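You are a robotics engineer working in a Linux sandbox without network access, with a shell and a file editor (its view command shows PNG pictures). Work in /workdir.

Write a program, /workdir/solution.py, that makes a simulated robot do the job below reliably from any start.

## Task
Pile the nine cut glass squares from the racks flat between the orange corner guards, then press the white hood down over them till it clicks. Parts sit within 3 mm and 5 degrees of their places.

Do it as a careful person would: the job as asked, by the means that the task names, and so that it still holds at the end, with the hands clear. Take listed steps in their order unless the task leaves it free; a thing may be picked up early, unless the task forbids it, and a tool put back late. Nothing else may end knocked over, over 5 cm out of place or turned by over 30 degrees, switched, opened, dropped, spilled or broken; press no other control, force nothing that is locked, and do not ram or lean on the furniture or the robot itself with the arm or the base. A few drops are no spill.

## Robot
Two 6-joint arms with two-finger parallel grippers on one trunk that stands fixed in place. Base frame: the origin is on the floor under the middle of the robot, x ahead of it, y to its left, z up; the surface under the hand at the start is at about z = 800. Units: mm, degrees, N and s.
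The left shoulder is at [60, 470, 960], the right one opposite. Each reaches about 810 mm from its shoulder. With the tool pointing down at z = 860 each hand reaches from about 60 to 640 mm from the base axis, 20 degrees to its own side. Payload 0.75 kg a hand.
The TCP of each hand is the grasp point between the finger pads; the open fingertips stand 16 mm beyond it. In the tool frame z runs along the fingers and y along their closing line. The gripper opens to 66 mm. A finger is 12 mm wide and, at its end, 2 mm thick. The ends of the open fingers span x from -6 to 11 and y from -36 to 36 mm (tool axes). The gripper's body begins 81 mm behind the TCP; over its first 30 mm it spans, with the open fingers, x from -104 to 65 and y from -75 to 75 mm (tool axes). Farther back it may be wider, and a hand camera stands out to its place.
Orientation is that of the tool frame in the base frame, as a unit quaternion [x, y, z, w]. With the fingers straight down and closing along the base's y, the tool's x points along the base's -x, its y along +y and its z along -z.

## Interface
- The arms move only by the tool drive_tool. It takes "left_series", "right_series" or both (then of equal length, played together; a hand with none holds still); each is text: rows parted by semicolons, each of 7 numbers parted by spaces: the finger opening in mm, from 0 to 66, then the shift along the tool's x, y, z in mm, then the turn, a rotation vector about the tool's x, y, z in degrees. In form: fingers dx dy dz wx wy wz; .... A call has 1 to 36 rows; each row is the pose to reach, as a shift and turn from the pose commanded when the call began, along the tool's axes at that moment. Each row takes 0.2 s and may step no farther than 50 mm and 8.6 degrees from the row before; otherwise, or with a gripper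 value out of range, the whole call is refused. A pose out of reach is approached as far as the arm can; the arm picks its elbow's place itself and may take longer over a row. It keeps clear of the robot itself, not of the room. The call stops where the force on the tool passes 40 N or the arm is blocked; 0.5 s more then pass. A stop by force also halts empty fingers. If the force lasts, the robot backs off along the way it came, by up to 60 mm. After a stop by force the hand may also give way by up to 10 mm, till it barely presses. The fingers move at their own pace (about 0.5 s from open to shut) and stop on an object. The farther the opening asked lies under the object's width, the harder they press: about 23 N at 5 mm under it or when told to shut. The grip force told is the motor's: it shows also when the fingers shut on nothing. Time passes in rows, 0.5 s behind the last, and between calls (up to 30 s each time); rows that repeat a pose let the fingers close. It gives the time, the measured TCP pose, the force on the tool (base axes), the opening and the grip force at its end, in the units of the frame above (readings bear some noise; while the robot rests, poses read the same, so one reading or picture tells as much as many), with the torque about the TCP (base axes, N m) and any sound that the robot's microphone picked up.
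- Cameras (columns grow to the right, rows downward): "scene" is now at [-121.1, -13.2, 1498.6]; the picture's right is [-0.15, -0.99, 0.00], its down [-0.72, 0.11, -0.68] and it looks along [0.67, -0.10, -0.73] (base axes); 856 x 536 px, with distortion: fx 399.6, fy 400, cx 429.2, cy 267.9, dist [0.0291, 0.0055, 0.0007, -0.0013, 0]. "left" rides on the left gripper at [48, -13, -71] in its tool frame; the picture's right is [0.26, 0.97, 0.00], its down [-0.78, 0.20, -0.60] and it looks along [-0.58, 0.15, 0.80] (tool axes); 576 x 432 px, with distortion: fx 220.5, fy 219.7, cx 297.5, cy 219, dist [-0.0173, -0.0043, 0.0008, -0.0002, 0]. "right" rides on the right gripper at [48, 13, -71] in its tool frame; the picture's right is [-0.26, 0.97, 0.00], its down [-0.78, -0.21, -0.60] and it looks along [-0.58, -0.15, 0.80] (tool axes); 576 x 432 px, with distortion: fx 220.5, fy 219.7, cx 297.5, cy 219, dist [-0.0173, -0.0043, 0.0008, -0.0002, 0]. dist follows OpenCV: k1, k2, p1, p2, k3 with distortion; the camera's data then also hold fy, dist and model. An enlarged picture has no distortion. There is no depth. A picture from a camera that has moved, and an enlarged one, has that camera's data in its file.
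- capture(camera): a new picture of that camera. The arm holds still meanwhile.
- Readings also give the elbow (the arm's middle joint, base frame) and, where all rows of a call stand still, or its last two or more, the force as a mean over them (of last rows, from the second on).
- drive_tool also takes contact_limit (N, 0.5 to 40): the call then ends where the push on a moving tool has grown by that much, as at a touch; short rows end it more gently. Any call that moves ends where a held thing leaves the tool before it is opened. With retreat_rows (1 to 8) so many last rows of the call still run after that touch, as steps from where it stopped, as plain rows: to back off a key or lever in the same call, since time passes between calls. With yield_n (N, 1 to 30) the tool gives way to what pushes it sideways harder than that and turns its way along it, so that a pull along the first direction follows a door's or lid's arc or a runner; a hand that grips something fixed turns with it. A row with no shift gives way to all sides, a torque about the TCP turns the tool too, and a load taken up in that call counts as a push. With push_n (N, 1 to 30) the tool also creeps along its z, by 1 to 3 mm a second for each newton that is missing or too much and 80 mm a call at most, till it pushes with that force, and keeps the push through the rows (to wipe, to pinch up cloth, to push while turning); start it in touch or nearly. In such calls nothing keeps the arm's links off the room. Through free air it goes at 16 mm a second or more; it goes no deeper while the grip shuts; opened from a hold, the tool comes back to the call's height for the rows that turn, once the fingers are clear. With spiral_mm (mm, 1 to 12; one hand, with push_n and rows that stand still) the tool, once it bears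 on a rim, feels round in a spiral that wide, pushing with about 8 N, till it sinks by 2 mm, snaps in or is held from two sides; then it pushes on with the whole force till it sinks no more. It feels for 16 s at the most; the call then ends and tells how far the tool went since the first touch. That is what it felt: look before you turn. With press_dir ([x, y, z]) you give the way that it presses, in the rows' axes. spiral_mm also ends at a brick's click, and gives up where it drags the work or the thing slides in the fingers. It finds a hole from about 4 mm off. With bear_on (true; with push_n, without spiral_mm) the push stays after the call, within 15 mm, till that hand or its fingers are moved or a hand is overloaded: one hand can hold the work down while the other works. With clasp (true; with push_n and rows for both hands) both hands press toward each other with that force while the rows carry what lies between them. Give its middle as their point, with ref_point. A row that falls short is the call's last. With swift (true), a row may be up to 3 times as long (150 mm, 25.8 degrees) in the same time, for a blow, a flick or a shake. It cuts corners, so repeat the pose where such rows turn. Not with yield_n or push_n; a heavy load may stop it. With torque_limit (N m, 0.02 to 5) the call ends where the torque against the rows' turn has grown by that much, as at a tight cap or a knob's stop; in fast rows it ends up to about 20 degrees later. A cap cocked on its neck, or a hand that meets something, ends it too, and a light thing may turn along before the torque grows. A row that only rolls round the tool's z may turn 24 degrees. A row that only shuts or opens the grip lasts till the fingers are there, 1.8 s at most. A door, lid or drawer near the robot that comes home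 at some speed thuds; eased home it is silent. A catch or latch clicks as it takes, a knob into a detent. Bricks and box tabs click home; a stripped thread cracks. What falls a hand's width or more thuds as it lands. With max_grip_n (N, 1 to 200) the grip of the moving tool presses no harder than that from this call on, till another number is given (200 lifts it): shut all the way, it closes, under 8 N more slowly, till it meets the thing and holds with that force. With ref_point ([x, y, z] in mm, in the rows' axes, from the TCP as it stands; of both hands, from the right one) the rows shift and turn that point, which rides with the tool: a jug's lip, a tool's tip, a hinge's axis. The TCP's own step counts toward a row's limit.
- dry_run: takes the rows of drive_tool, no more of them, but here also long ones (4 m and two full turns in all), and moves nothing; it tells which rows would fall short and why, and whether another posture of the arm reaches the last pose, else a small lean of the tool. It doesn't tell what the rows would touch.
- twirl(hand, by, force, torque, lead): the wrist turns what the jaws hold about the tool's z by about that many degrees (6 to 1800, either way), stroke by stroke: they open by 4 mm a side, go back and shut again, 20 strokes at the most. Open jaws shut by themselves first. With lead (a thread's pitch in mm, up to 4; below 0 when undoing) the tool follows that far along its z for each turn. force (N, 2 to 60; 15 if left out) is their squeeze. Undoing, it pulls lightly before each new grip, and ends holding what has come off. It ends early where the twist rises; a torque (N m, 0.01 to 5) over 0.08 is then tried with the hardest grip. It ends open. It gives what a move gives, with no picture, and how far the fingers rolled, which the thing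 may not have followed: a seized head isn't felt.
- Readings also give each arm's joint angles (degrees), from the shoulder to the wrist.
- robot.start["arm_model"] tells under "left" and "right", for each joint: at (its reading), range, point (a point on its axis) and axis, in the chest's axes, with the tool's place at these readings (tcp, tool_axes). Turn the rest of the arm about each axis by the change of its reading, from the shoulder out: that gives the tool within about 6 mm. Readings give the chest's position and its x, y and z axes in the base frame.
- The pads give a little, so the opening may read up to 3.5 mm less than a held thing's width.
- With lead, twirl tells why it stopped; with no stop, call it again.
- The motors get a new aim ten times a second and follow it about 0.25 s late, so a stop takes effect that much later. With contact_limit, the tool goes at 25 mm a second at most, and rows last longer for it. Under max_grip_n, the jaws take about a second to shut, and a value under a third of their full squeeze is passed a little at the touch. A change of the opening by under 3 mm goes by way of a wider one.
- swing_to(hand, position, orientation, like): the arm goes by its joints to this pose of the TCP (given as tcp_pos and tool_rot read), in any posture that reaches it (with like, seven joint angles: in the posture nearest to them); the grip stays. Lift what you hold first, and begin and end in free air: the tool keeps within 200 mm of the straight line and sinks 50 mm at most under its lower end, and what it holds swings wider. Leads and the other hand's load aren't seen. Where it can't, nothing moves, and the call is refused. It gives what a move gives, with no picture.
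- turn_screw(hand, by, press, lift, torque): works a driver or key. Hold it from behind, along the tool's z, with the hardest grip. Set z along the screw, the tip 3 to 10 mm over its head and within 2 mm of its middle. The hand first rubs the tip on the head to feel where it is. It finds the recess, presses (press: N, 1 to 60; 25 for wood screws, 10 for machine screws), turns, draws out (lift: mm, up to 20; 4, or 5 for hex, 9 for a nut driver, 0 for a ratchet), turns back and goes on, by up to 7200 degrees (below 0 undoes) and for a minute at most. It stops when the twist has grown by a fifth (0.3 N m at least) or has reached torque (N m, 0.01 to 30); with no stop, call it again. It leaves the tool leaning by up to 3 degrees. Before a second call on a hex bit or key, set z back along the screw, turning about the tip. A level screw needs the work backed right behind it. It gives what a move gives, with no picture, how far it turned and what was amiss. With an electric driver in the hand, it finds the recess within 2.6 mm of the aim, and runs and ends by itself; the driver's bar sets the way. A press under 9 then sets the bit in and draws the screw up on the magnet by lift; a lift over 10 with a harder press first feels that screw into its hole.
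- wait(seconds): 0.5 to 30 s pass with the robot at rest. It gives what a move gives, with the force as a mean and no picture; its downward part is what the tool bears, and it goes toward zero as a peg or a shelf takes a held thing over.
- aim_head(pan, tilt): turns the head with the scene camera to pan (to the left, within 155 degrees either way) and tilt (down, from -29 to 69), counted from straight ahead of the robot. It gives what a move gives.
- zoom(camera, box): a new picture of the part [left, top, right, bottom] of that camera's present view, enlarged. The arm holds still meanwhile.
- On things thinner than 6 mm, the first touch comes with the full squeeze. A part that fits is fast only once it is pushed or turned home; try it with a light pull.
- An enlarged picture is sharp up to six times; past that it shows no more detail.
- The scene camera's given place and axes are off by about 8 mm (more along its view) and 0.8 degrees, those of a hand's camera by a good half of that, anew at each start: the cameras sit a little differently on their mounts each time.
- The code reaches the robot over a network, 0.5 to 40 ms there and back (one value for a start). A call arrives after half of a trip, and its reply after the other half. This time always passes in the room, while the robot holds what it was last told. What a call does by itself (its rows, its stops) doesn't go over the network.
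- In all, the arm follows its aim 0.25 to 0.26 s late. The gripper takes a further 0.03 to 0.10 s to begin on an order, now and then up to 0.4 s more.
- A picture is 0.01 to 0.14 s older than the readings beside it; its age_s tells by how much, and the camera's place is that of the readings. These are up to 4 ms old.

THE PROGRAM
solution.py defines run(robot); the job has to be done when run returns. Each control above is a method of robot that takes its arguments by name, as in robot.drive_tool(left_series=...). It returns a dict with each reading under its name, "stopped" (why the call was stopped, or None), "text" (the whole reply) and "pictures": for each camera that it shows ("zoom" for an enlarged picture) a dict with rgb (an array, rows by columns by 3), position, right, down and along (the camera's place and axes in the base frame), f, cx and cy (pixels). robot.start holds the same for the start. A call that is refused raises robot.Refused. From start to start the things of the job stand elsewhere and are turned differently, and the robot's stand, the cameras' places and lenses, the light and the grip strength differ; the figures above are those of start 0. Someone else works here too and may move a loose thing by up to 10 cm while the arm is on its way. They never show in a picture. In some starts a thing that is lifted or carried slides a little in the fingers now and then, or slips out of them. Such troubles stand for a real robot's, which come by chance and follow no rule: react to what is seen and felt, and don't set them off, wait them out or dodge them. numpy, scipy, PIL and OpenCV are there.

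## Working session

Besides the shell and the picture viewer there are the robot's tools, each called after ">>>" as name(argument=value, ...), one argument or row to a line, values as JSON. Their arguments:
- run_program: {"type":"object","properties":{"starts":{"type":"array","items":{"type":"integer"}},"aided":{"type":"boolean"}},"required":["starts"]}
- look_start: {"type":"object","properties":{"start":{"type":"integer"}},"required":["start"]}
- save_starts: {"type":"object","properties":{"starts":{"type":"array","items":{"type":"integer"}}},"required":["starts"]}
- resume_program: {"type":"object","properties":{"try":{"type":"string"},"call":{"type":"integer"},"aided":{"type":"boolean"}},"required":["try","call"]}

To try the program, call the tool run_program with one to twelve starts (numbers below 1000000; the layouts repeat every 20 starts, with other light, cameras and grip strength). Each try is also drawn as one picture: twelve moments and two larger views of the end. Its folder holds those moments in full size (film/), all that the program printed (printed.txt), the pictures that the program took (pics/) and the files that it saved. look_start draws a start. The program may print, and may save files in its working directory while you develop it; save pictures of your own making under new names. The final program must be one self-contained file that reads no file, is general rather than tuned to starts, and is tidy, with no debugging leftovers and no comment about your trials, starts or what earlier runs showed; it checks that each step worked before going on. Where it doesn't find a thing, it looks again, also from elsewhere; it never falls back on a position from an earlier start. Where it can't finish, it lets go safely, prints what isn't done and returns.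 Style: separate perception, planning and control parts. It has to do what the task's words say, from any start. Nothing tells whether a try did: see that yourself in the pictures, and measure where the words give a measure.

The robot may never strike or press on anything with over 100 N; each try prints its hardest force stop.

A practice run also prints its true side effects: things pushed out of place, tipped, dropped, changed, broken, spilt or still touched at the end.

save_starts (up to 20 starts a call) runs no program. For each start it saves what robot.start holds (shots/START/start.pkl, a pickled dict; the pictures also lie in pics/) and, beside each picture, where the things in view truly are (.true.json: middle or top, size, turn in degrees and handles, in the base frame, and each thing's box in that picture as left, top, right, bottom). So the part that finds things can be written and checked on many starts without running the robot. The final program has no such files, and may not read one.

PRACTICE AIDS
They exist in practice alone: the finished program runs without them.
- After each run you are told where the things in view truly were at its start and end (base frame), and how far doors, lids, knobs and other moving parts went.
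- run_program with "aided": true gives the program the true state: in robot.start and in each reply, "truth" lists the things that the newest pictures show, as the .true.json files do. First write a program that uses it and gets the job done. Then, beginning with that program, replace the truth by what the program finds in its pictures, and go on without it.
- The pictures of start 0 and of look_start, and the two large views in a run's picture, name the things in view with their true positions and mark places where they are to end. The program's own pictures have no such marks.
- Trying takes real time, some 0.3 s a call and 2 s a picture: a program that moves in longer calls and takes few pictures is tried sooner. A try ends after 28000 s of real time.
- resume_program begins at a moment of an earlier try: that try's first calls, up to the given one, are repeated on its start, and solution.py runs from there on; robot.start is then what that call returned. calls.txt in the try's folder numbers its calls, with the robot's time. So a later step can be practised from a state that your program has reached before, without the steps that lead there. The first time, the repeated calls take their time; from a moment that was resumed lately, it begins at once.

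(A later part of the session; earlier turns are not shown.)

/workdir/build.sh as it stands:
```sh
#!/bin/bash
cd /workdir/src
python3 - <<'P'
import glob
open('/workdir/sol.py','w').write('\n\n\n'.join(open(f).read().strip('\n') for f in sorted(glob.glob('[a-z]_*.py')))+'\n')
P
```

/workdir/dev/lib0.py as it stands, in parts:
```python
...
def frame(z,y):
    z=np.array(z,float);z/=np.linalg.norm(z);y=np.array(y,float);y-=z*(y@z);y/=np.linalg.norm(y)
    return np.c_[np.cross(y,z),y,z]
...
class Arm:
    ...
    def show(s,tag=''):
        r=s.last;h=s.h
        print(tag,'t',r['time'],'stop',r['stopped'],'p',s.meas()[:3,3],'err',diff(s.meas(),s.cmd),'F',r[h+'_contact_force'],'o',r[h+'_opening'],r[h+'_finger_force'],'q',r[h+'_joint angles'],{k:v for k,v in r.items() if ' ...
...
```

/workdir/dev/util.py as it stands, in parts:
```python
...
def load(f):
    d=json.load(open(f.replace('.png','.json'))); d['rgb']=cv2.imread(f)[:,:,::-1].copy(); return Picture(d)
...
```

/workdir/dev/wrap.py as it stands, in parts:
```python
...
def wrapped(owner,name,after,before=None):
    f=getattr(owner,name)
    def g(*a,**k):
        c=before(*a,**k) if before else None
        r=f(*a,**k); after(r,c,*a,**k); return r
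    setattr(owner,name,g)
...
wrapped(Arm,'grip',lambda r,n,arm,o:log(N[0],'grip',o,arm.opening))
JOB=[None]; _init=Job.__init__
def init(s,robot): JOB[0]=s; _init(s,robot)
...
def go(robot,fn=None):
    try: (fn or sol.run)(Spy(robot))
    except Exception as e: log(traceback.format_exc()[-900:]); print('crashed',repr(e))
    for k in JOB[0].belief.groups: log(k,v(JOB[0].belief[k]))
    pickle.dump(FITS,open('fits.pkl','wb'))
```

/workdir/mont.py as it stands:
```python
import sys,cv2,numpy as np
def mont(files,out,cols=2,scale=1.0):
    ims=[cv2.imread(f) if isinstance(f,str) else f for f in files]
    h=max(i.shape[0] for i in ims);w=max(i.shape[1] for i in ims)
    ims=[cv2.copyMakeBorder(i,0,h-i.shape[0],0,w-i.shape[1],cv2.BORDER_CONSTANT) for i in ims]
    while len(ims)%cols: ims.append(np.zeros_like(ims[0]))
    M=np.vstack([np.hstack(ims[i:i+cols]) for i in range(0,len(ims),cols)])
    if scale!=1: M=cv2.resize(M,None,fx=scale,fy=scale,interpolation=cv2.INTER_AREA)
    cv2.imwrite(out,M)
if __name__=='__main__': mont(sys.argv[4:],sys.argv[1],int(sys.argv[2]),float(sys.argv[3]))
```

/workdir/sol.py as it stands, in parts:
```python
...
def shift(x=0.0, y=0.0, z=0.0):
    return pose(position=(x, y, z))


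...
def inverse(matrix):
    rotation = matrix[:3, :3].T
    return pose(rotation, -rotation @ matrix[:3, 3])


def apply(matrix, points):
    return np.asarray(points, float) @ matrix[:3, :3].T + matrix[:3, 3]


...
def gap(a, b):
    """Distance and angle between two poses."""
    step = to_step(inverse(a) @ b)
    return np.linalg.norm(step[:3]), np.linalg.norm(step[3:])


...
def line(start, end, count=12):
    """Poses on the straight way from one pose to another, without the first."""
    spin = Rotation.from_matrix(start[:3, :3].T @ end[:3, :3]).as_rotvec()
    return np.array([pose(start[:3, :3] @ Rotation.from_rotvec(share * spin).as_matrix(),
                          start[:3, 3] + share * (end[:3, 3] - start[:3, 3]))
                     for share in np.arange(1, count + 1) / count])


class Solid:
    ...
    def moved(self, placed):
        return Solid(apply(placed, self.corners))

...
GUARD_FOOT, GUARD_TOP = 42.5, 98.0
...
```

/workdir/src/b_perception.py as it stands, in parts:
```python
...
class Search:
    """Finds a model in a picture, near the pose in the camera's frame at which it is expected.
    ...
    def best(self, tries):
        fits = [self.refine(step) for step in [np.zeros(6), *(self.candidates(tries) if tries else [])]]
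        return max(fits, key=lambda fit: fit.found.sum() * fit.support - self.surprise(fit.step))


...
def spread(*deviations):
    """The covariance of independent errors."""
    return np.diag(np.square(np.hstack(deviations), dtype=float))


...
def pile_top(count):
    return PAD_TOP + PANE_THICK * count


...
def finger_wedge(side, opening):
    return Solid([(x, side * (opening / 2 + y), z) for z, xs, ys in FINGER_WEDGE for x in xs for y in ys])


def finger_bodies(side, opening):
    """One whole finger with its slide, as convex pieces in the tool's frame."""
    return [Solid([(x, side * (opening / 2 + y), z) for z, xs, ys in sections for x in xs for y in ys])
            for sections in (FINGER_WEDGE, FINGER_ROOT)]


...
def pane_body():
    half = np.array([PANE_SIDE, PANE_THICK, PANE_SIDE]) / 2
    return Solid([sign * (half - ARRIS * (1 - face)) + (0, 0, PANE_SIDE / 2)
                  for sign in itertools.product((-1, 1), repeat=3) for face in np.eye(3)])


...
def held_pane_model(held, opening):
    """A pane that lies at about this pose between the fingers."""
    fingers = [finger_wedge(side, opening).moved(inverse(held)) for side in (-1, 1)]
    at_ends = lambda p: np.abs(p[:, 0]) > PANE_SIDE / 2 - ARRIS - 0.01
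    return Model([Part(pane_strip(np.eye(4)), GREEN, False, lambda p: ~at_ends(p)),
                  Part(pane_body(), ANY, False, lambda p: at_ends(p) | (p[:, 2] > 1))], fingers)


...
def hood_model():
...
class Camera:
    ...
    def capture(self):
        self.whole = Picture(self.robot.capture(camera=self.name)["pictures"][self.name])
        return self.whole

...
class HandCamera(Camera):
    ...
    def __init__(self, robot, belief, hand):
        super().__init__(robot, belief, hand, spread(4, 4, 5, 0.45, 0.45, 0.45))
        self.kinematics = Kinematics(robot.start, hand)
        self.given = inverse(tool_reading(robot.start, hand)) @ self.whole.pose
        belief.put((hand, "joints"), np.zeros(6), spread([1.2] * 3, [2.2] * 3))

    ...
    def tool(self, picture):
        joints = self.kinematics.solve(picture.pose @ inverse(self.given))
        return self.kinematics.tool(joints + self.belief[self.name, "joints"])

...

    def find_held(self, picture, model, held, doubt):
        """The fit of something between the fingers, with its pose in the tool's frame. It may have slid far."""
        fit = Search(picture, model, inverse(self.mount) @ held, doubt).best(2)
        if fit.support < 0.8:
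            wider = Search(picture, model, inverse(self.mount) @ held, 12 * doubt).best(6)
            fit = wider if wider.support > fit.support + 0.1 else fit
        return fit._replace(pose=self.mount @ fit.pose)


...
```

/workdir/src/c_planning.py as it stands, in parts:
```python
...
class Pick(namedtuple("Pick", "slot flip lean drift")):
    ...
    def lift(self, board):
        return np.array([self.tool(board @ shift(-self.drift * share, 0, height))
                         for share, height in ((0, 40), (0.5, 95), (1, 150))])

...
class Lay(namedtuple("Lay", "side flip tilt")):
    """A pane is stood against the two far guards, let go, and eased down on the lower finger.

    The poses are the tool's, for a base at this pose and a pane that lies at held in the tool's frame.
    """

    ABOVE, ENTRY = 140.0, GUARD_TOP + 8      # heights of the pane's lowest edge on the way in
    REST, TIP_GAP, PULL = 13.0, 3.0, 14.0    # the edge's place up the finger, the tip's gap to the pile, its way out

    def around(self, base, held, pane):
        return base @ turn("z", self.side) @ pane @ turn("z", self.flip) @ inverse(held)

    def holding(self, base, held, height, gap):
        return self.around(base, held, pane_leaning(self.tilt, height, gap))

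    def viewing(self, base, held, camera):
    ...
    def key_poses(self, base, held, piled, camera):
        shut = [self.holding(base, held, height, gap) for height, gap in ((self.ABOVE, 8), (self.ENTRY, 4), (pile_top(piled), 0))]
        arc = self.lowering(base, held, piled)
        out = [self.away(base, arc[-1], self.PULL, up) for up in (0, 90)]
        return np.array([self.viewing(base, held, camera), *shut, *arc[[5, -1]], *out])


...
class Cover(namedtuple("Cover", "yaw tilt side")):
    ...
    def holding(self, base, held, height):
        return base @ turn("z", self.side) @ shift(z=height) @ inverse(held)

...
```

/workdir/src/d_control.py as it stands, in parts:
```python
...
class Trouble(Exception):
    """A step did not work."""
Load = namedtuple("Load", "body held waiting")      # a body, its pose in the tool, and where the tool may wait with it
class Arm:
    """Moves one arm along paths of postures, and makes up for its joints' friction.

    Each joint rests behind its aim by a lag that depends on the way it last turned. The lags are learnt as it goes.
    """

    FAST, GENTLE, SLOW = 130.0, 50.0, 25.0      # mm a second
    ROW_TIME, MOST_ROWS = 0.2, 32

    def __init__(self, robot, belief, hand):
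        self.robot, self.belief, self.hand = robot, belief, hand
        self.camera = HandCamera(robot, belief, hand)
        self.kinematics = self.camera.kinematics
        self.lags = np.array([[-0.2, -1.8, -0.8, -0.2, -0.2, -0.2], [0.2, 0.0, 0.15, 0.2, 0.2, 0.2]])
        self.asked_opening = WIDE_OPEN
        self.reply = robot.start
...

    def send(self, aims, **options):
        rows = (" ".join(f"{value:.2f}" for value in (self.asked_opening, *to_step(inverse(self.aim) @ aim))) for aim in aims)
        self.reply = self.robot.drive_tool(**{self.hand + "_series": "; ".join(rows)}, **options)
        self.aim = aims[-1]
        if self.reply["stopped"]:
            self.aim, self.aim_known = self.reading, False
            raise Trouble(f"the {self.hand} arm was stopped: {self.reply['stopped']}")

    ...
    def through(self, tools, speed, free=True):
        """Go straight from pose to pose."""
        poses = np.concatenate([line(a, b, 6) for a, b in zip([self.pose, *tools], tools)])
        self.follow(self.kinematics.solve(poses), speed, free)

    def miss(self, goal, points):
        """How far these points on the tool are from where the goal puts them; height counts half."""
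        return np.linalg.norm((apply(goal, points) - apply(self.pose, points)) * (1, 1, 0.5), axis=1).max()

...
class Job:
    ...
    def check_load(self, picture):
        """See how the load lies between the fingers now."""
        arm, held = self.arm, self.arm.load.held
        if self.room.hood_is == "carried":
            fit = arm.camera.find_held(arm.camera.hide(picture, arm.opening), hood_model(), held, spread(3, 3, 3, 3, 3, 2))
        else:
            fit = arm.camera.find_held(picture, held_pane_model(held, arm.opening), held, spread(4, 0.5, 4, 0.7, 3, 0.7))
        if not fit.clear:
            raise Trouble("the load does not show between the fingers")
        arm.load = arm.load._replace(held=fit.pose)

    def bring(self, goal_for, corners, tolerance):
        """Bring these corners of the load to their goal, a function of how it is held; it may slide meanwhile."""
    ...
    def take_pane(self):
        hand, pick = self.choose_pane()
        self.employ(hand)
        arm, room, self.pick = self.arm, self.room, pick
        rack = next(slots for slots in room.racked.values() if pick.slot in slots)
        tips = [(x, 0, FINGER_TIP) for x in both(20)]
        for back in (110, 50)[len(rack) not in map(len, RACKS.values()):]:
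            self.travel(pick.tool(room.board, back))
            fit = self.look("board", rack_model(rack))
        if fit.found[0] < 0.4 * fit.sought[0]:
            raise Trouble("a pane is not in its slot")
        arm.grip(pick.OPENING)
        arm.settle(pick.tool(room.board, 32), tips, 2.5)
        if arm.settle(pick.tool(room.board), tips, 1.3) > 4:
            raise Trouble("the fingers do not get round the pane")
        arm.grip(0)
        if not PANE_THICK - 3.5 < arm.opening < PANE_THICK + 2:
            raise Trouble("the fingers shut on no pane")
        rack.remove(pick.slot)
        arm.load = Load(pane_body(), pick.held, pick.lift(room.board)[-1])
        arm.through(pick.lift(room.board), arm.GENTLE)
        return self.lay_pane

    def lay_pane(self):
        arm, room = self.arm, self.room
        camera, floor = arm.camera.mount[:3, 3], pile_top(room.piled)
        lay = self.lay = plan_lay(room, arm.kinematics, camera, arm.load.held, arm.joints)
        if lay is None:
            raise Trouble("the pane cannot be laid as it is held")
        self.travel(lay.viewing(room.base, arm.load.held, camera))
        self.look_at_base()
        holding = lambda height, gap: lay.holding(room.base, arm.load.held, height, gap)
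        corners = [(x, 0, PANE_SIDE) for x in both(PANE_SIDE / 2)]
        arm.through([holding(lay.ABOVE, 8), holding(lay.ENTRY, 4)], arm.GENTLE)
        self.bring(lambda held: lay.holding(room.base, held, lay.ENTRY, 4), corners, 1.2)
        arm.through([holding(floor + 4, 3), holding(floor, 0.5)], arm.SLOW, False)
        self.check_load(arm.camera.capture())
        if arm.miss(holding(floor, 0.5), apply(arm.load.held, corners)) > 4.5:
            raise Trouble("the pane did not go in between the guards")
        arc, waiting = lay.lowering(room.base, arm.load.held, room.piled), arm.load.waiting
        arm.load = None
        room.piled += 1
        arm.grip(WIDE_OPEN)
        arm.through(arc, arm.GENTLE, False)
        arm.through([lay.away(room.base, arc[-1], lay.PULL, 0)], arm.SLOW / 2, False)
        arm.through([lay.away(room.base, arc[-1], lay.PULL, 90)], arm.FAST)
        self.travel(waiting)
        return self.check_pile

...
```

View /workdir/pics/m.png

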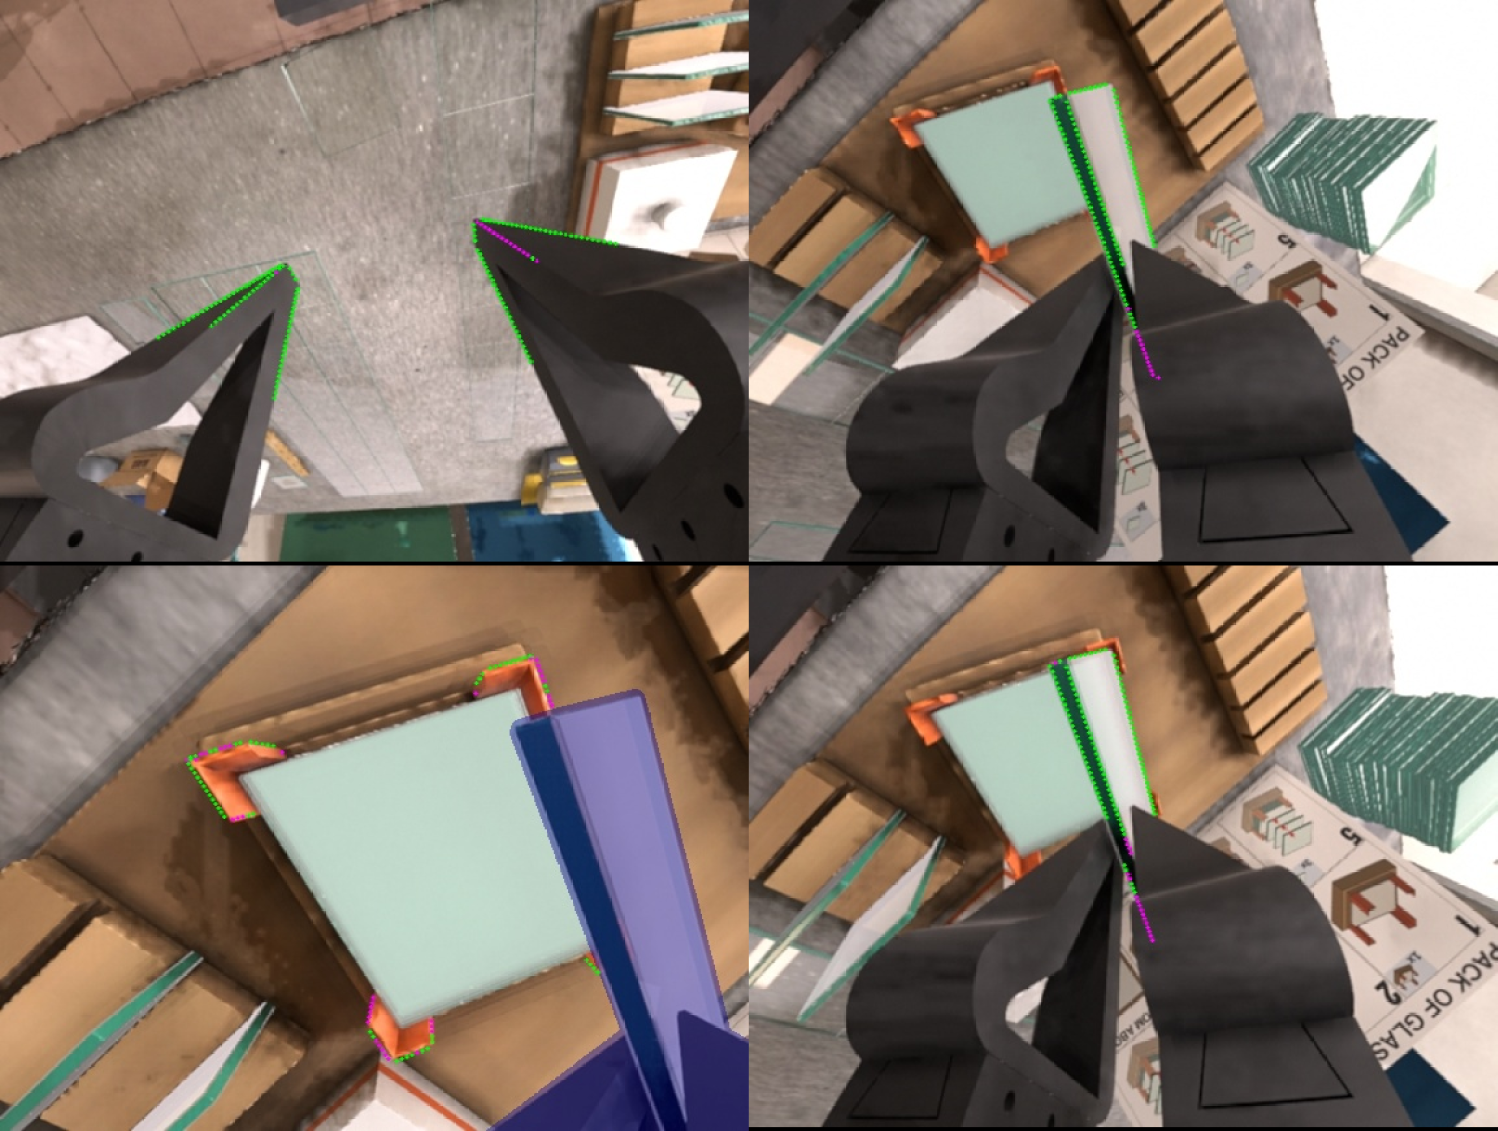

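```bash
cd /workdir && python3 - <<'E'
p='/workdir/src/b_perception.py'; s=open(p).read()
s=s.replace('''    def find_held(self, picture, model, held, doubt):
        """The fit of something between the fingers, with its pose in the tool's frame. It may have slid far."""
        fit = Search(picture, model, inverse(self.mount) @ held, doubt).best(2)
        if fit.support < 0.8:
            wider = Search(picture, model, inverse(self.mount) @ held, 12 * doubt).best(6)
            fit = wider if wider.support > fit.support + 0.1 else fit
''','''    def find_held(self, picture, model, held, doubt, slid):
        """The fit of something between the fingers, with its pose in the tool's frame; slid is the doubt after a slide."""
        fit = Search(picture, model, inverse(self.mount) @ held, doubt).best(2)
        if fit.support < 0.8:
            wider = Search(picture, model, inverse(self.mount) @ held, slid).best(6)
            fit = wider if wider.support > fit.support + 0.12 else fit
''')
s=s.replace('''    fingers = [finger_wedge(side, opening).moved(inverse(held)) for side in (-1, 1)]
''','''    fingers = [body.moved(inverse(held)) for side in (-1, 1) for body in finger_bodies(side, opening)]
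''')
s=s.replace("spread([1.2] * 3, [2.2] * 3))","spread(1.5, 1.2, 1.2, 3.0, 2.5, 2.5))")
open(p,'w').write(s)

p='/workdir/src/c_planning.py'; s=open(p).read()
s=s.replace('''    REST, TIP_GAP''','''    GAP = 7.0                                # it keeps off the far guards as it goes down, or it would wedge
    REST, TIP_GAP''')
s=s.replace("((self.ABOVE, 8), (self.ENTRY, 4), (pile_top(piled), 0))]","((self.ABOVE, self.GAP), (self.ENTRY, self.GAP), (pile_top(piled), 0))]")
open(p,'w').write(s)

p='/workdir/src/d_control.py'; s=open(p).read()
s=s.replace('''    def send(self, aims, **options):
        rows =''','''    def send(self, aims):
        far, angle = gap(self.aim, aims[0])
        aims = [*line(self.aim, aims[0], int(max(far / 40, angle / 7)) + 1), *aims[1:]]
        rows =''')
s=s.replace('''"; ".join(rows)}, **options)''','''"; ".join(rows)})''')
s=s.replace("ROW_TIME, MOST_ROWS = 0.2, 32","ROW_TIME, MOST_ROWS = 0.2, 30")
s=s.replace('''hood_model(), held, spread(3, 3, 3, 3, 3, 2))''','''hood_model(), held,
                                       spread(2, 2, 2, 2, 2, 2), spread(9, 9, 6, 9, 9, 12))''')
s=s.replace('''held, spread(4, 0.5, 4, 0.7, 3, 0.7))''','''held,
                                       spread(2.5, 0.4, 1.5, 0.7, 2, 0.7), spread(14, 0.4, 8, 0.7, 10, 0.7))''')
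s=s.replace('''        arm.through([holding(lay.ABOVE, 8), holding(lay.ENTRY, 4)], arm.GENTLE)
        self.bring(lambda held: lay.holding(room.base, held, lay.ENTRY, 4), corners, 1.2)
        arm.through([holding(floor + 4, 3), holding(floor, 0.5)], arm.SLOW, False)
        self.check_load(arm.camera.capture())
        if arm.miss(holding(floor, 0.5), apply(arm.load.held, corners)) > 4.5:
            raise Trouble("the pane did not go in between the guards")
''','''        arm.through([holding(lay.ABOVE, lay.GAP), holding(lay.ENTRY + 12, lay.GAP)], arm.GENTLE)
        self.bring(lambda held: lay.holding(room.base, held, lay.ENTRY, lay.GAP), corners, 1.4)
        for height in np.linspace(GUARD_TOP - 9, floor + 4, int((GUARD_TOP - floor) / 22) + 1):
            arm.through([holding(height, lay.GAP - 1)], arm.SLOW)
            if arm.miss(holding(height, lay.GAP - 1), apply(arm.load.held, corners)) > 5:
                raise Trouble("the pane does not go in between the guards")
        arm.through([holding(floor + 3, 2), holding(floor, 1.5)], arm.SLOW, False)
        self.check_load(arm.camera.capture())
        if arm.miss(holding(floor, 1.5), apply(arm.load.held, corners)) > 4.5:
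            raise Trouble("the pane does not stand on the pile")
''')
s=s.replace('''        arm.load = Load(pane_body(), pick.held, pick.lift(room.board)[-1])''','''        deeper = (inverse(arm.pose) @ pick.tool(room.board))[2, 3]
        arm.load = Load(pane_body(), shift(z=deeper) @ pick.held, pick.lift(room.board)[-1])''')
open(p,'w').write(s)

p='/workdir/dev/wrap.py'; s=open(p).read()
s=s.replace("JOB=[None];","""MOVES=[]
def after_push(r,c,arm,rows,free):
    MOVES.append(dict(n=N[0],hand=arm.hand,start=c[0],lags=c[1],goal=rows[-1],end=arm.joints,offsets=arm.offsets.copy(),free=free,load=JOB[0].room.hood_is if arm.load else None,rows=rows,force=arm.reply[arm.hand+'_contact_force']))
wrapped(Arm,'push_through',after_push,lambda arm,*a:(arm.joints,arm.lags.copy()))
JOB=[None];""")
s=s.replace("pickle.dump(FITS,open('fits.pkl','wb'))","pickle.dump(FITS,open('fits.pkl','wb')); pickle.dump(MOVES,open('moves.pkl','wb'))")
open(p,'w').write(s)
E
./build.sh; python3 -c "import sol"
```

```text
(no output)
```

>>> run_program(
  starts=[2,9,18,5],
  aided=true,
)

```text
start 2: the program ran to its end; ended at 843 s after 430 calls; force stops 0; side effects: none; picture: runs/019_start2/film.png
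truly, at the start (base frame, mm): square packing base middle [465.0, -92.0, 858.0], turned -30.0 degrees; cut glass square middle [348.0, 130.0, 871.0], turned -90.0 degrees; cut glass square middle [384.0, 130.0, 871.0], turned -90.0 degrees; cut glass square middle [420.0, 130.0, 871.0], turned -90.0 degrees; cut glass square middle [456.0, 130.0, 871.0], turned -90.0 degrees; cut glass square middle [492.0, 130.0, 871.0], turned -90.0 degrees; cut glass square middle [528.0, 130.0, 871.0], turned -90.0 degrees; cut glass square middle [322.0, -270.0, 871.0], turned -90.0 degrees; cut glass square middle [358.0, -270.0, 871.0], turned -90.0 degrees; cut glass square middle [394.0, -270.0, 871.0], turned -90.0 degrees; white packing hood middle [513.0, -265.0, 855.0], turned -90.0 degrees; packing board middle [438.0, -70.0, 818.0], turned -90.0 degrees; first square of the single glass strip middle [302.0, -447.0, 802.0], turned -91.0 degrees; second square of the single glass strip middle [411.0, -449.0, 802.0], turned -91.0 degrees; third square of the single glass strip middle [520.0, -451.0, 802.0], turned -91.0 degrees; leaflet middle [719.0, -127.0, 933.0], turned -93.0 degrees
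truly, at the end (base frame, mm): square packing base middle [468.0, -104.0, 858.0], turned -33.0 degrees; cut glass square middle [467.0, -105.0, 856.0], turned -123.0 degrees; cut glass square middle [467.0, -104.0, 861.0], turned -122.0 degrees; cut glass square middle [468.0, -103.0, 866.0], turned 58.0 degrees; cut glass square middle [468.0, -103.0, 886.0], turned -122.0 degrees; cut glass square middle [468.0, -105.0, 891.0], turned -123.0 degrees; cut glass square middle [354.0, -41.0, 811.0], turned -122.0 degrees; cut glass square middle [468.0, -103.0, 871.0], turned -32.0 degrees; cut glass square middle [468.0, -104.0, 876.0], turned -32.0 degrees; cut glass square middle [468.0, -103.0, 881.0], turned -32.0 degrees; white packing hood middle [468.0, -104.0, 888.0], turned -32.0 degrees; first square of the single glass strip middle [302.0, -447.0, 802.0], turned -91.0 degrees; single glass square middle [308.0, -617.0, 802.0], turned -83.0 degrees; second square of the single glass strip middle [411.0, -449.0, 802.0], turned -91.0 degrees; third square of the single glass strip middle [520.0, -451.0, 802.0], turned -91.0 degrees
95 Setback: the pane does not go in between the guards.
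315 Setback: the hood does not go over the guards.
327 Setback: the hood does not go over the guards.
341 Setback: the hood does not go over the guards.
352 Setback: the hood does not go over the guards.
384 Setback: the load cannot be brought in line with the guards.
406 Setback: the hood does not go over the guards.

start 9: the program ran to its end; ended at 705 s after 319 calls; force stops 0; side effects: none; picture: runs/019_start9/film.png
truly, at the start (base frame, mm): square packing base middle [570.0, 161.0, 858.0], turned 26.0 degrees; cut glass square middle [406.0, 339.0, 871.0], turned -92.0 degrees; cut glass square middle [442.0, 338.0, 871.0], turned -92.0 degrees; cut glass square middle [478.0, 337.0, 871.0], turned -92.0 degrees; cut glass square middle [514.0, 335.0, 871.0], turned -92.0 degrees; cut glass square middle [550.0, 334.0, 871.0], turned -92.0 degrees; cut glass square middle [586.0, 333.0, 871.0], turned -92.0 degrees; cut glass square middle [366.0, -60.0, 871.0], turned -92.0 degrees; cut glass square middle [402.0, -61.0, 871.0], turned -92.0 degrees; cut glass square middle [438.0, -62.0, 871.0], turned -92.0 degrees; white packing hood middle [553.0, -31.0, 855.0], turned 163.0 degrees; packing board middle [489.0, 136.0, 818.0], turned -92.0 degrees; first square of the single glass strip middle [352.0, -297.0, 802.0], turned -91.0 degrees; top square of the stack middle [725.0, 365.0, 973.0], turned -89.0 degrees; stacked glass square middle [724.0, 367.0, 963.0], turned -90.0 degrees; stacked glass square middle [727.0, 365.0, 968.0], turned -90.0 degrees
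truly, at the end (base frame, mm): square packing base middle [570.0, 161.0, 858.0], turned 26.0 degrees; cut glass square middle [571.0, 162.0, 856.0], turned -64.0 degrees; cut glass square middle [571.0, 162.0, 861.0], turned -64.0 degrees; cut glass square middle [571.0, 162.0, 866.0], turned -64.0 degrees; cut glass square middle [572.0, 161.0, 871.0], turned -64.0 degrees; cut glass square middle [571.0, 162.0, 876.0], turned -64.0 degrees; cut glass square middle [572.0, 161.0, 881.0], turned -64.0 degrees; cut glass square middle [571.0, 162.0, 886.0], turned -64.0 degrees; cut glass square middle [571.0, 161.0, 891.0], turned -64.0 degrees; cut glass square middle [438.0, -62.0, 871.0], turned -92.0 degrees; white packing hood middle [553.0, -31.0, 855.0], turned 163.0 degrees; packing board middle [489.0, 136.0, 818.0], turned -92.0 degrees; second square of the single glass strip middle [461.0, -299.0, 802.0], turned -91.0 degrees; first square of the single glass strip middle [352.0, -297.0, 802.0], turned -91.0 degrees; leaflet middle [780.0, 39.0, 933.0], turned -91.0 degrees; single glass square middle [358.0, -467.0, 802.0], turned -83.0 degrees
227 Setback: the board is not where it was.
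238 Setback: the board is not where it was.
249 Setback: the board is not where it was.
260 Setback: the board is not where it was.
271 Setback: the board is not where it was.
283 Setback: the board is not where it was.
295 Setback: the board is not where it was.
307 Setback: the board is not where it was.
319 Setback: the board is not where it was.
crashed Trouble('the board is not where it was')

start 18: the program ran to its end; ended at 614 s after 304 calls; force stops 0; side effects: none; picture: runs/019_start18/film.png
truly, at the start (base frame, mm): square packing base middle [577.0, -31.0, 858.0], turned -3.0 degrees; cut glass square middle [375.0, 119.0, 871.0], turned -90.0 degrees; cut glass square middle [411.0, 119.0, 871.0], turned -90.0 degrees; cut glass square middle [447.0, 119.0, 871.0], turned -90.0 degrees; cut glass square middle [483.0, 120.0, 871.0], turned -90.0 degrees; cut glass square middle [519.0, 120.0, 871.0], turned -90.0 degrees; cut glass square middle [555.0, 120.0, 871.0], turned -90.0 degrees; cut glass square middle [352.0, -281.0, 871.0], turned -90.0 degrees; cut glass square middle [388.0, -281.0, 871.0], turned -90.0 degrees; cut glass square middle [424.0, -281.0, 871.0], turned -90.0 degrees; white packing hood middle [556.0, -240.0, 855.0], turned -117.0 degrees; packing board middle [466.0, -80.0, 818.0], turned -90.0 degrees
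truly, at the end (base frame, mm): square packing base middle [577.0, -31.0, 858.0], turned -3.0 degrees; cut glass square middle [578.0, -32.0, 871.0], turned -93.0 degrees; cut glass square middle [578.0, -31.0, 876.0], turned -93.0 degrees; cut glass square middle [578.0, -31.0, 881.0], turned -93.0 degrees; cut glass square middle [578.0, -31.0, 886.0], turned -93.0 degrees; cut glass square middle [578.0, -32.0, 891.0], turned -93.0 degrees; cut glass square middle [576.0, -23.0, 903.0], turned -2.0 degrees; cut glass square middle [578.0, -30.0, 856.0], turned -93.0 degrees; cut glass square middle [578.0, -30.0, 861.0], turned -93.0 degrees; cut glass square middle [578.0, -31.0, 866.0], turned -93.0 degrees; white packing hood middle [556.0, -240.0, 855.0], turned -117.0 degrees; first square of the single glass strip middle [352.0, -497.0, 802.0], turned -91.0 degrees; single glass square middle [358.0, -667.0, 802.0], turned -83.0 degrees; second square of the single glass strip middle [461.0, -499.0, 802.0], turned -91.0 degrees; third square of the single glass strip middle [570.0, -501.0, 802.0], turned -91.0 degrees
88 Setback: no arm can bring another pane to the base.
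95 Setback: no arm can bring another pane to the base.
101 Setback: no arm can bring another pane to the base.
107 Setback: no arm can bring another pane to the base.
113 Setback: no arm can bring another pane to the base.
119 Setback: no arm can bring another pane to the base.
290 Setback: the last pane does not lie flat.
297 Setback: the last pane does not lie flat.
304 Setback: the last pane does not lie flat.
crashed Trouble('the last pane does not lie flat')

start 5: the program ran to its end; ended at 351 s after 174 calls; force stops 0; side effects: pile square2 is still touched; picture: runs/019_start5/film.png
truly, at the start (base frame, mm): square packing base middle [502.0, 118.0, 858.0], turned -60.0 degrees; cut glass square middle [393.0, 302.0, 871.0], turned -89.0 degrees; cut glass square middle [429.0, 302.0, 871.0], turned -89.0 degrees; cut glass square middle [465.0, 303.0, 871.0], turned -89.0 degrees; cut glass square middle [501.0, 303.0, 871.0], turned -89.0 degrees; cut glass square middle [537.0, 304.0, 871.0], turned -89.0 degrees; cut glass square middle [573.0, 304.0, 871.0], turned -89.0 degrees; cut glass square middle [372.0, -99.0, 871.0], turned -89.0 degrees; cut glass square middle [408.0, -98.0, 871.0], turned -89.0 degrees; cut glass square middle [444.0, -98.0, 871.0], turned -89.0 degrees; white packing hood middle [563.0, -91.0, 855.0], turned -89.0 degrees; first square of the single glass strip middle [352.0, -297.0, 802.0], turned -91.0 degrees; packing board middle [486.0, 103.0, 818.0], turned -89.0 degrees; second square of the single glass strip middle [461.0, -299.0, 802.0], turned -91.0 degrees
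truly, at the end (base frame, mm): square packing base middle [502.0, 118.0, 858.0], turned -60.0 degrees; cut glass square middle [504.0, 118.0, 856.0], turned -61.0 degrees; cut glass square middle [504.0, 118.0, 861.0], turned -60.0 degrees; cut glass square middle [511.0, 132.0, 1058.0], turned -157.0 degrees; cut glass square middle [501.0, 303.0, 871.0], turned -89.0 degrees; cut glass square middle [537.0, 304.0, 871.0], turned -89.0 degrees; cut glass square middle [573.0, 304.0, 871.0], turned -89.0 degrees; cut glass square middle [372.0, -99.0, 871.0], turned -89.0 degrees; cut glass square middle [408.0, -98.0, 871.0], turned -89.0 degrees; cut glass square middle [444.0, -98.0, 871.0], turned -89.0 degrees; white packing hood middle [563.0, -91.0, 855.0], turned -89.0 degrees; packing board middle [486.0, 103.0, 818.0], turned -89.0 degrees; top square of the stack middle [725.0, 365.0, 973.0], turned -89.0 degrees; stacked glass square middle [727.0, 365.0, 968.0], turned -90.0 degrees; stacked glass square middle [724.0, 367.0, 963.0], turned -90.0 degrees; stacked glass square middle [724.0, 366.0, 958.0], turned -90.0 degrees
75 Setback: the base is not where it was.
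87 Setback: the base is not where it was.
99 Setback: the base is not where it was.
114 Setback: the base is not where it was.
126 Setback: the base is not where it was.
138 Setback: the base is not where it was.
150 Setback: the base is not where it was.
162 Setback: the base is not where it was.
174 Setback: the base is not where it was.
crashed Trouble('the base is not where it was')
```

```bash
cd /workdir; cat > dev/show.sh <<'E'
#!/bin/bash
# show.sh run from to
awk -v a=$2 -v b=$3 '$1+0>=a && $1+0<=b && $1 ~ /^[0-9]+$/' /workdir/runs/$1/log.txt | grep -v -e ' grip 24' -e ' grip 66' | sed -e 's/prior.*//' -e 's/contact move, //' -e 's/held change/held/' | cut -c1-125
E
chmod +x dev/show.sh; grep -e PICK -e LAY -e SAID -e ' pile' -e COVER runs/019_start2/log.txt | sed 's/prior.*//' | cut -c1-100; dev/show.sh 019_start2 84 96
```

```text
9 PICK 0 left ((-90.0, 200.0), 0, 0, 0) 7.4s
18 LAY Lay(side=0, flip=0, tilt=38)
40 pile [0.2 -0.5 -0.1 -0.0 -0.5 -0.0] sup 1.00/78 z2 1 
40 PICK 1 left ((-54.0, 200.0), 0, 0, 0) 3.7s
47 LAY Lay(side=0, flip=0, tilt=38)
70 pile [0.1 -0.3 0.3 0.1 -0.3 0.0] sup 0.99/78 z2 0 
70 PICK 2 left ((-18.0, 200.0), 0, 0, 70) 2.9s
78 LAY Lay(side=0, flip=0, tilt=38)
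95 SAID Setback: the pane does not go in between the guards.
102 LAY Lay(side=0, flip=180, tilt=38)
133 pile [0.2 -0.3 0.5 -0.1 -0.5 0.1] sup 0.99/79 z2 0 
133 PICK 3 right ((-116.0, -200.0), 180, 0, 0) 4.1s
143 LAY Lay(side=90, flip=180, tilt=66)
164 pile [-0.0 0.1 1.0 -0.0 -0.2 0.1] sup 0.94/79 z2 0 
164 PICK 4 right ((-80.0, -200.0), 180, 0, 0) 4.0s
171 LAY Lay(side=90, flip=180, tilt=60)
187 pile [-0.0 0.2 1.3 0.2 -0.1 0.0] sup 0.98/81 z2 0 
187 PICK 5 right ((-44.0, -200.0), 0, 0, 0) 4.1s
195 LAY Lay(side=90, flip=0, tilt=60)
214 pile [-0.1 0.3 1.3 0.2 -0.1 0.1] sup 0.92/83 z2 0 
214 PICK 6 left ((18.0, 200.0), 180, 15, 70) 2.1s
226 LAY Lay(side=0, flip=180, tilt=45)
246 pile [0.3 -0.5 0.6 0.1 -0.6 0.0] sup 0.94/84 z2 1 
246 PICK 7 left ((54.0, 200.0), 180, 15, 70) 0.9s
254 LAY Lay(side=0, flip=180, tilt=45)
270 pile [0.2 -0.3 0.7 0.1 -0.4 0.0] sup 0.99/87 z2 1 
270 PICK 8 left ((90.0, 200.0), 0, -30, 70) 1.6s
281 LAY Lay(side=0, flip=0, tilt=45)
297 pile [-0.1 -0.3 -4.0 0.2 -0.2 0.1] sup 0.76/89 z2 2 
299 pile [-0.1 -0.3 -4.0 0.1 -0.2 0.1] sup 0.78/89 z2 2 
299 COVER None
299 COVER (np.float64(14.729028065996776), Cover(yaw=345, tilt=-15, side=90))
315 SAID Setback: the hood does not go over the guards.
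327 SAID Setback: the hood does not go over the guards.
341 SAID Setback: the hood does not go over the guards.
352 SAID Setback: the hood does not go over the guards.
384 SAID Setback: the load cannot be brought in line with the guards.
406 SAID Setback: the hood does not go over the guards.
84 pane [0.4 0.1 0.4 0.1 1.0 -0.1] sup 0.96/141 z2 0 
84 held [-0.0 0.1 0.4 0.1 1.0 -0.1] in base [48.1 -53.0 106.0 46.7 56.0 107.0]
84 base [0.3 -0.7 0.6 0.1 0.1 0.1] sup 0.62/116 z2 1 
88 settle 4 moves, miss 0.7
89 pane [1.1 0.1 0.7 0.2 1.6 -0.4] sup 0.95/144 z2 2 
89 held [0.4 0.2 0.7 0.2 1.6 -0.4] in base [48.7 -51.4 107.0 45.9 57.6 108.7]
89 base [0.1 -0.1 0.5 0.0 0.1 0.1] sup 0.69/120 z2 0 
92 settle 3 moves, miss 0.6
93 pane [-0.7 0.1 0.5 -0.1 -0.2 0.0] sup 0.88/139 z2 0 
93 held [-0.6 0.1 0.5 -0.1 -0.2 0.0] in base [48.3 -55.9 108.1 48.7 53.1 108.1]
93 base [-0.2 0.1 -0.2 0.0 0.1 0.1] sup 0.73/126 z2 0 
95 SAID Setback: the pane does not go in between the guards.
96 off [-0.9 1.5 -0.5] 0.2 deg
```

View /workdir/runs/019_start2/film.png

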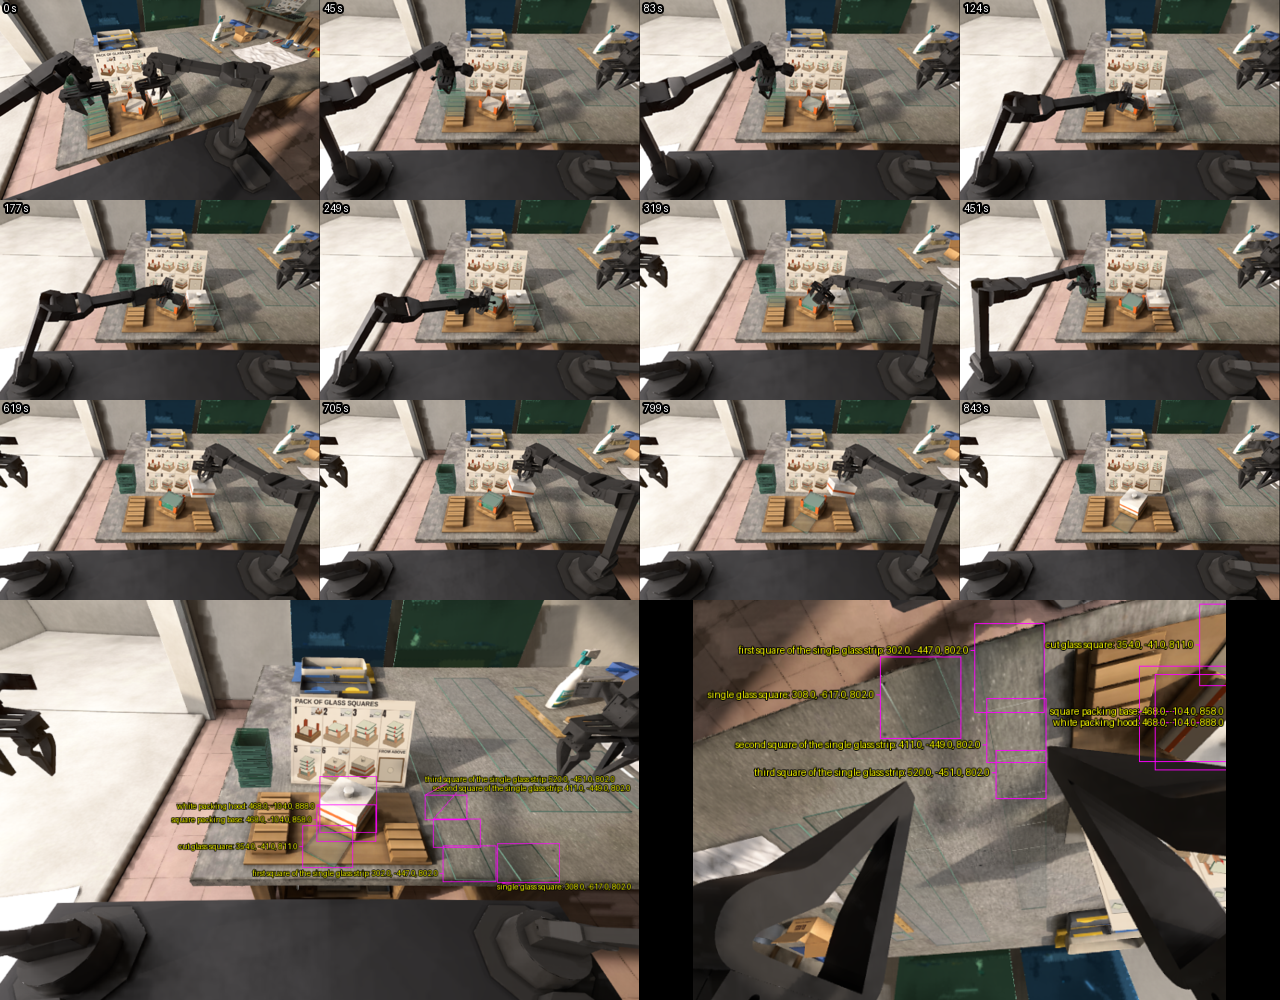

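```bash
cd /workdir; dev/show.sh 019_start2 281 297; echo; grep -e PICK -e LAY -e ' pile' runs/019_start18/log.txt | sed 's/prior.*//' | cut -c1-100; dev/show.sh 019_start18 276 290; python3 mont.py pics/m.png 2 0.9 runs/019_start2/o299_pile.jpg runs/019_start18/o290_pile.jpg
```

```text
281 LAY Lay(side=0, flip=0, tilt=45)
283 pane [-0.8 0.1 0.5 0.2 0.2 -0.0] sup 0.97/138 z2 0 
283 held [-0.9 0.2 0.5 0.2 0.2 -0.0] in base [14.7 39.3 159.2 14.9 148.3 159.6]
284 base [0.6 -0.2 1.1 0.2 -0.0 0.2] sup 0.71/261 z2 2 
287 settle 2 moves, miss 0.4
288 pane [-0.0 -0.1 0.7 0.4 0.4 0.1] sup 0.96/137 z2 1 
288 held [-0.2 0.1 0.7 0.4 0.4 0.1] in base [47.6 -54.0 106.1 46.8 55.0 106.5]
288 base [0.2 0.1 0.0 -0.0 -0.0 0.0] sup 0.66/58 z2 0 
290 off [-0.7 1.1 0.2] 0.1 deg
291 pane [-0.3 0.0 0.2 0.2 -0.1 0.0] sup 0.89/138 z2 0 
291 held [-0.3 0.1 0.2 0.2 -0.1 0.0] in base [51.7 -54.2 86.9 51.6 54.8 86.8]
293 off [0.0 -0.2 2.7] 0.1 deg
294 off [0.7 -0.6 2.3] 0.2 deg
297 base [-0.2 -0.0 -0.0 -0.0 0.1 -0.1] sup 0.86/213 z2 0 
297 pile [-0.1 -0.3 -4.0 0.2 -0.2 0.1] sup 0.76/89 z2 2 

9 PICK 0 right ((-116.0, -200.0), 180, -15, 0) 6.5s
18 LAY Lay(side=0, flip=180, tilt=45)
37 pile [-0.0 1.2 1.9 0.4 -0.1 0.2] sup 0.80/104 z2 3 
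37 PICK 1 right ((-80.0, -200.0), 180, -15, 0) 3.3s
44 LAY Lay(side=0, flip=180, tilt=45)
61 pile [-0.1 0.9 2.1 0.2 -0.0 0.1] sup 0.80/109 z2 2 
61 PICK 2 right ((-44.0, -200.0), 180, -15, 0) 3.3s
68 LAY Lay(side=0, flip=180, tilt=45)
88 pile [-0.2 0.1 2.3 0.1 0.2 -0.0] sup 0.88/113 z2 1 
125 PICK 3 left ((-90.0, 200.0), 0, -15, 0) 1.4s
134 LAY Lay(side=0, flip=0, tilt=45)
152 pile [0.0 0.4 1.4 0.2 -0.1 0.1] sup 0.77/118 z2 1 
152 PICK 4 left ((-54.0, 200.0), 0, -15, 0) 1.4s
160 LAY Lay(side=0, flip=0, tilt=38)
177 pile [-0.3 -0.1 2.3 0.0 0.4 -0.0] sup 0.93/121 z2 1 
177 PICK 5 left ((-18.0, 200.0), 0, -15, 70) 1.4s
184 LAY Lay(side=0, flip=0, tilt=38)
205 pile [-0.4 0.0 2.0 0.1 0.6 0.0] sup 0.96/125 z2 1 
205 PICK 6 left ((18.0, 200.0), 0, -15, 70) 1.1s
214 LAY Lay(side=0, flip=0, tilt=38)
236 pile [-0.4 -0.1 2.4 0.1 0.6 -0.0] sup 0.86/132 z2 1 
236 PICK 7 left ((54.0, 200.0), 0, -15, 70) 1.0s
244 LAY Lay(side=0, flip=0, tilt=38)
261 pile [-0.5 -0.5 2.5 0.2 0.7 0.0] sup 0.82/136 z2 2 
261 PICK 8 left ((90.0, 200.0), 0, -30, 70) 0.9s
268 LAY Lay(side=270, flip=180, tilt=45)
288 pile [0.3 -0.5 3.4 0.5 -0.5 0.2] sup 0.53/144 z2 3 
290 pile [0.2 -0.5 3.4 0.5 -0.5 0.2] sup 0.54/144 z2 3 
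296 pile [0.3 -0.5 3.4 0.5 -0.6 0.1] sup 0.56/145 z2 3 
297 pile [0.0 -0.7 1.0 0.5 -0.1 0.0] sup 0.53/144 z2 1 
303 pile [0.3 -0.5 3.4 0.5 -0.6 0.2] sup 0.56/145 z2 3 
304 pile [0.3 -0.5 3.4 0.6 -0.6 0.2] sup 0.54/144 z2 3 
278 settle 3 moves, miss 1.0
279 pane [-0.2 0.1 0.6 0.1 0.3 -0.1] sup 0.98/137 z2 0 
279 held [-0.3 0.2 0.6 0.1 0.3 -0.1] in base [47.6 53.7 105.9 46.9 -55.3 106.5]
279 base [-0.1 0.1 -0.6 -0.0 0.0 0.0] sup 0.88/51 z2 0 
281 off [-0.1 1.6 1.9] 0.1 deg
282 pane [-0.2 0.0 0.5 0.3 0.2 0.1] sup 0.99/137 z2 0 
282 held [-0.3 0.2 0.5 0.3 0.2 0.1] in base [52.0 54.1 88.5 51.5 -54.9 88.7]
284 off [0.0 0.9 0.8] 0.2 deg
285 off [-0.3 -1.2 4.5] 0.8 deg
288 base [-0.6 -0.2 -0.3 -0.0 0.3 0.1] sup 0.86/300 z2 1 
288 pile [0.3 -0.5 3.4 0.5 -0.5 0.2] sup 0.53/144 z2 3 
290 base [-0.1 0.1 -0.2 -0.0 0.2 0.0] sup 0.86/300 z2 1 
290 pile [0.2 -0.5 3.4 0.5 -0.5 0.2] sup 0.54/144 z2 3 
290 SAID Setback: the last pane does not lie flat.
```

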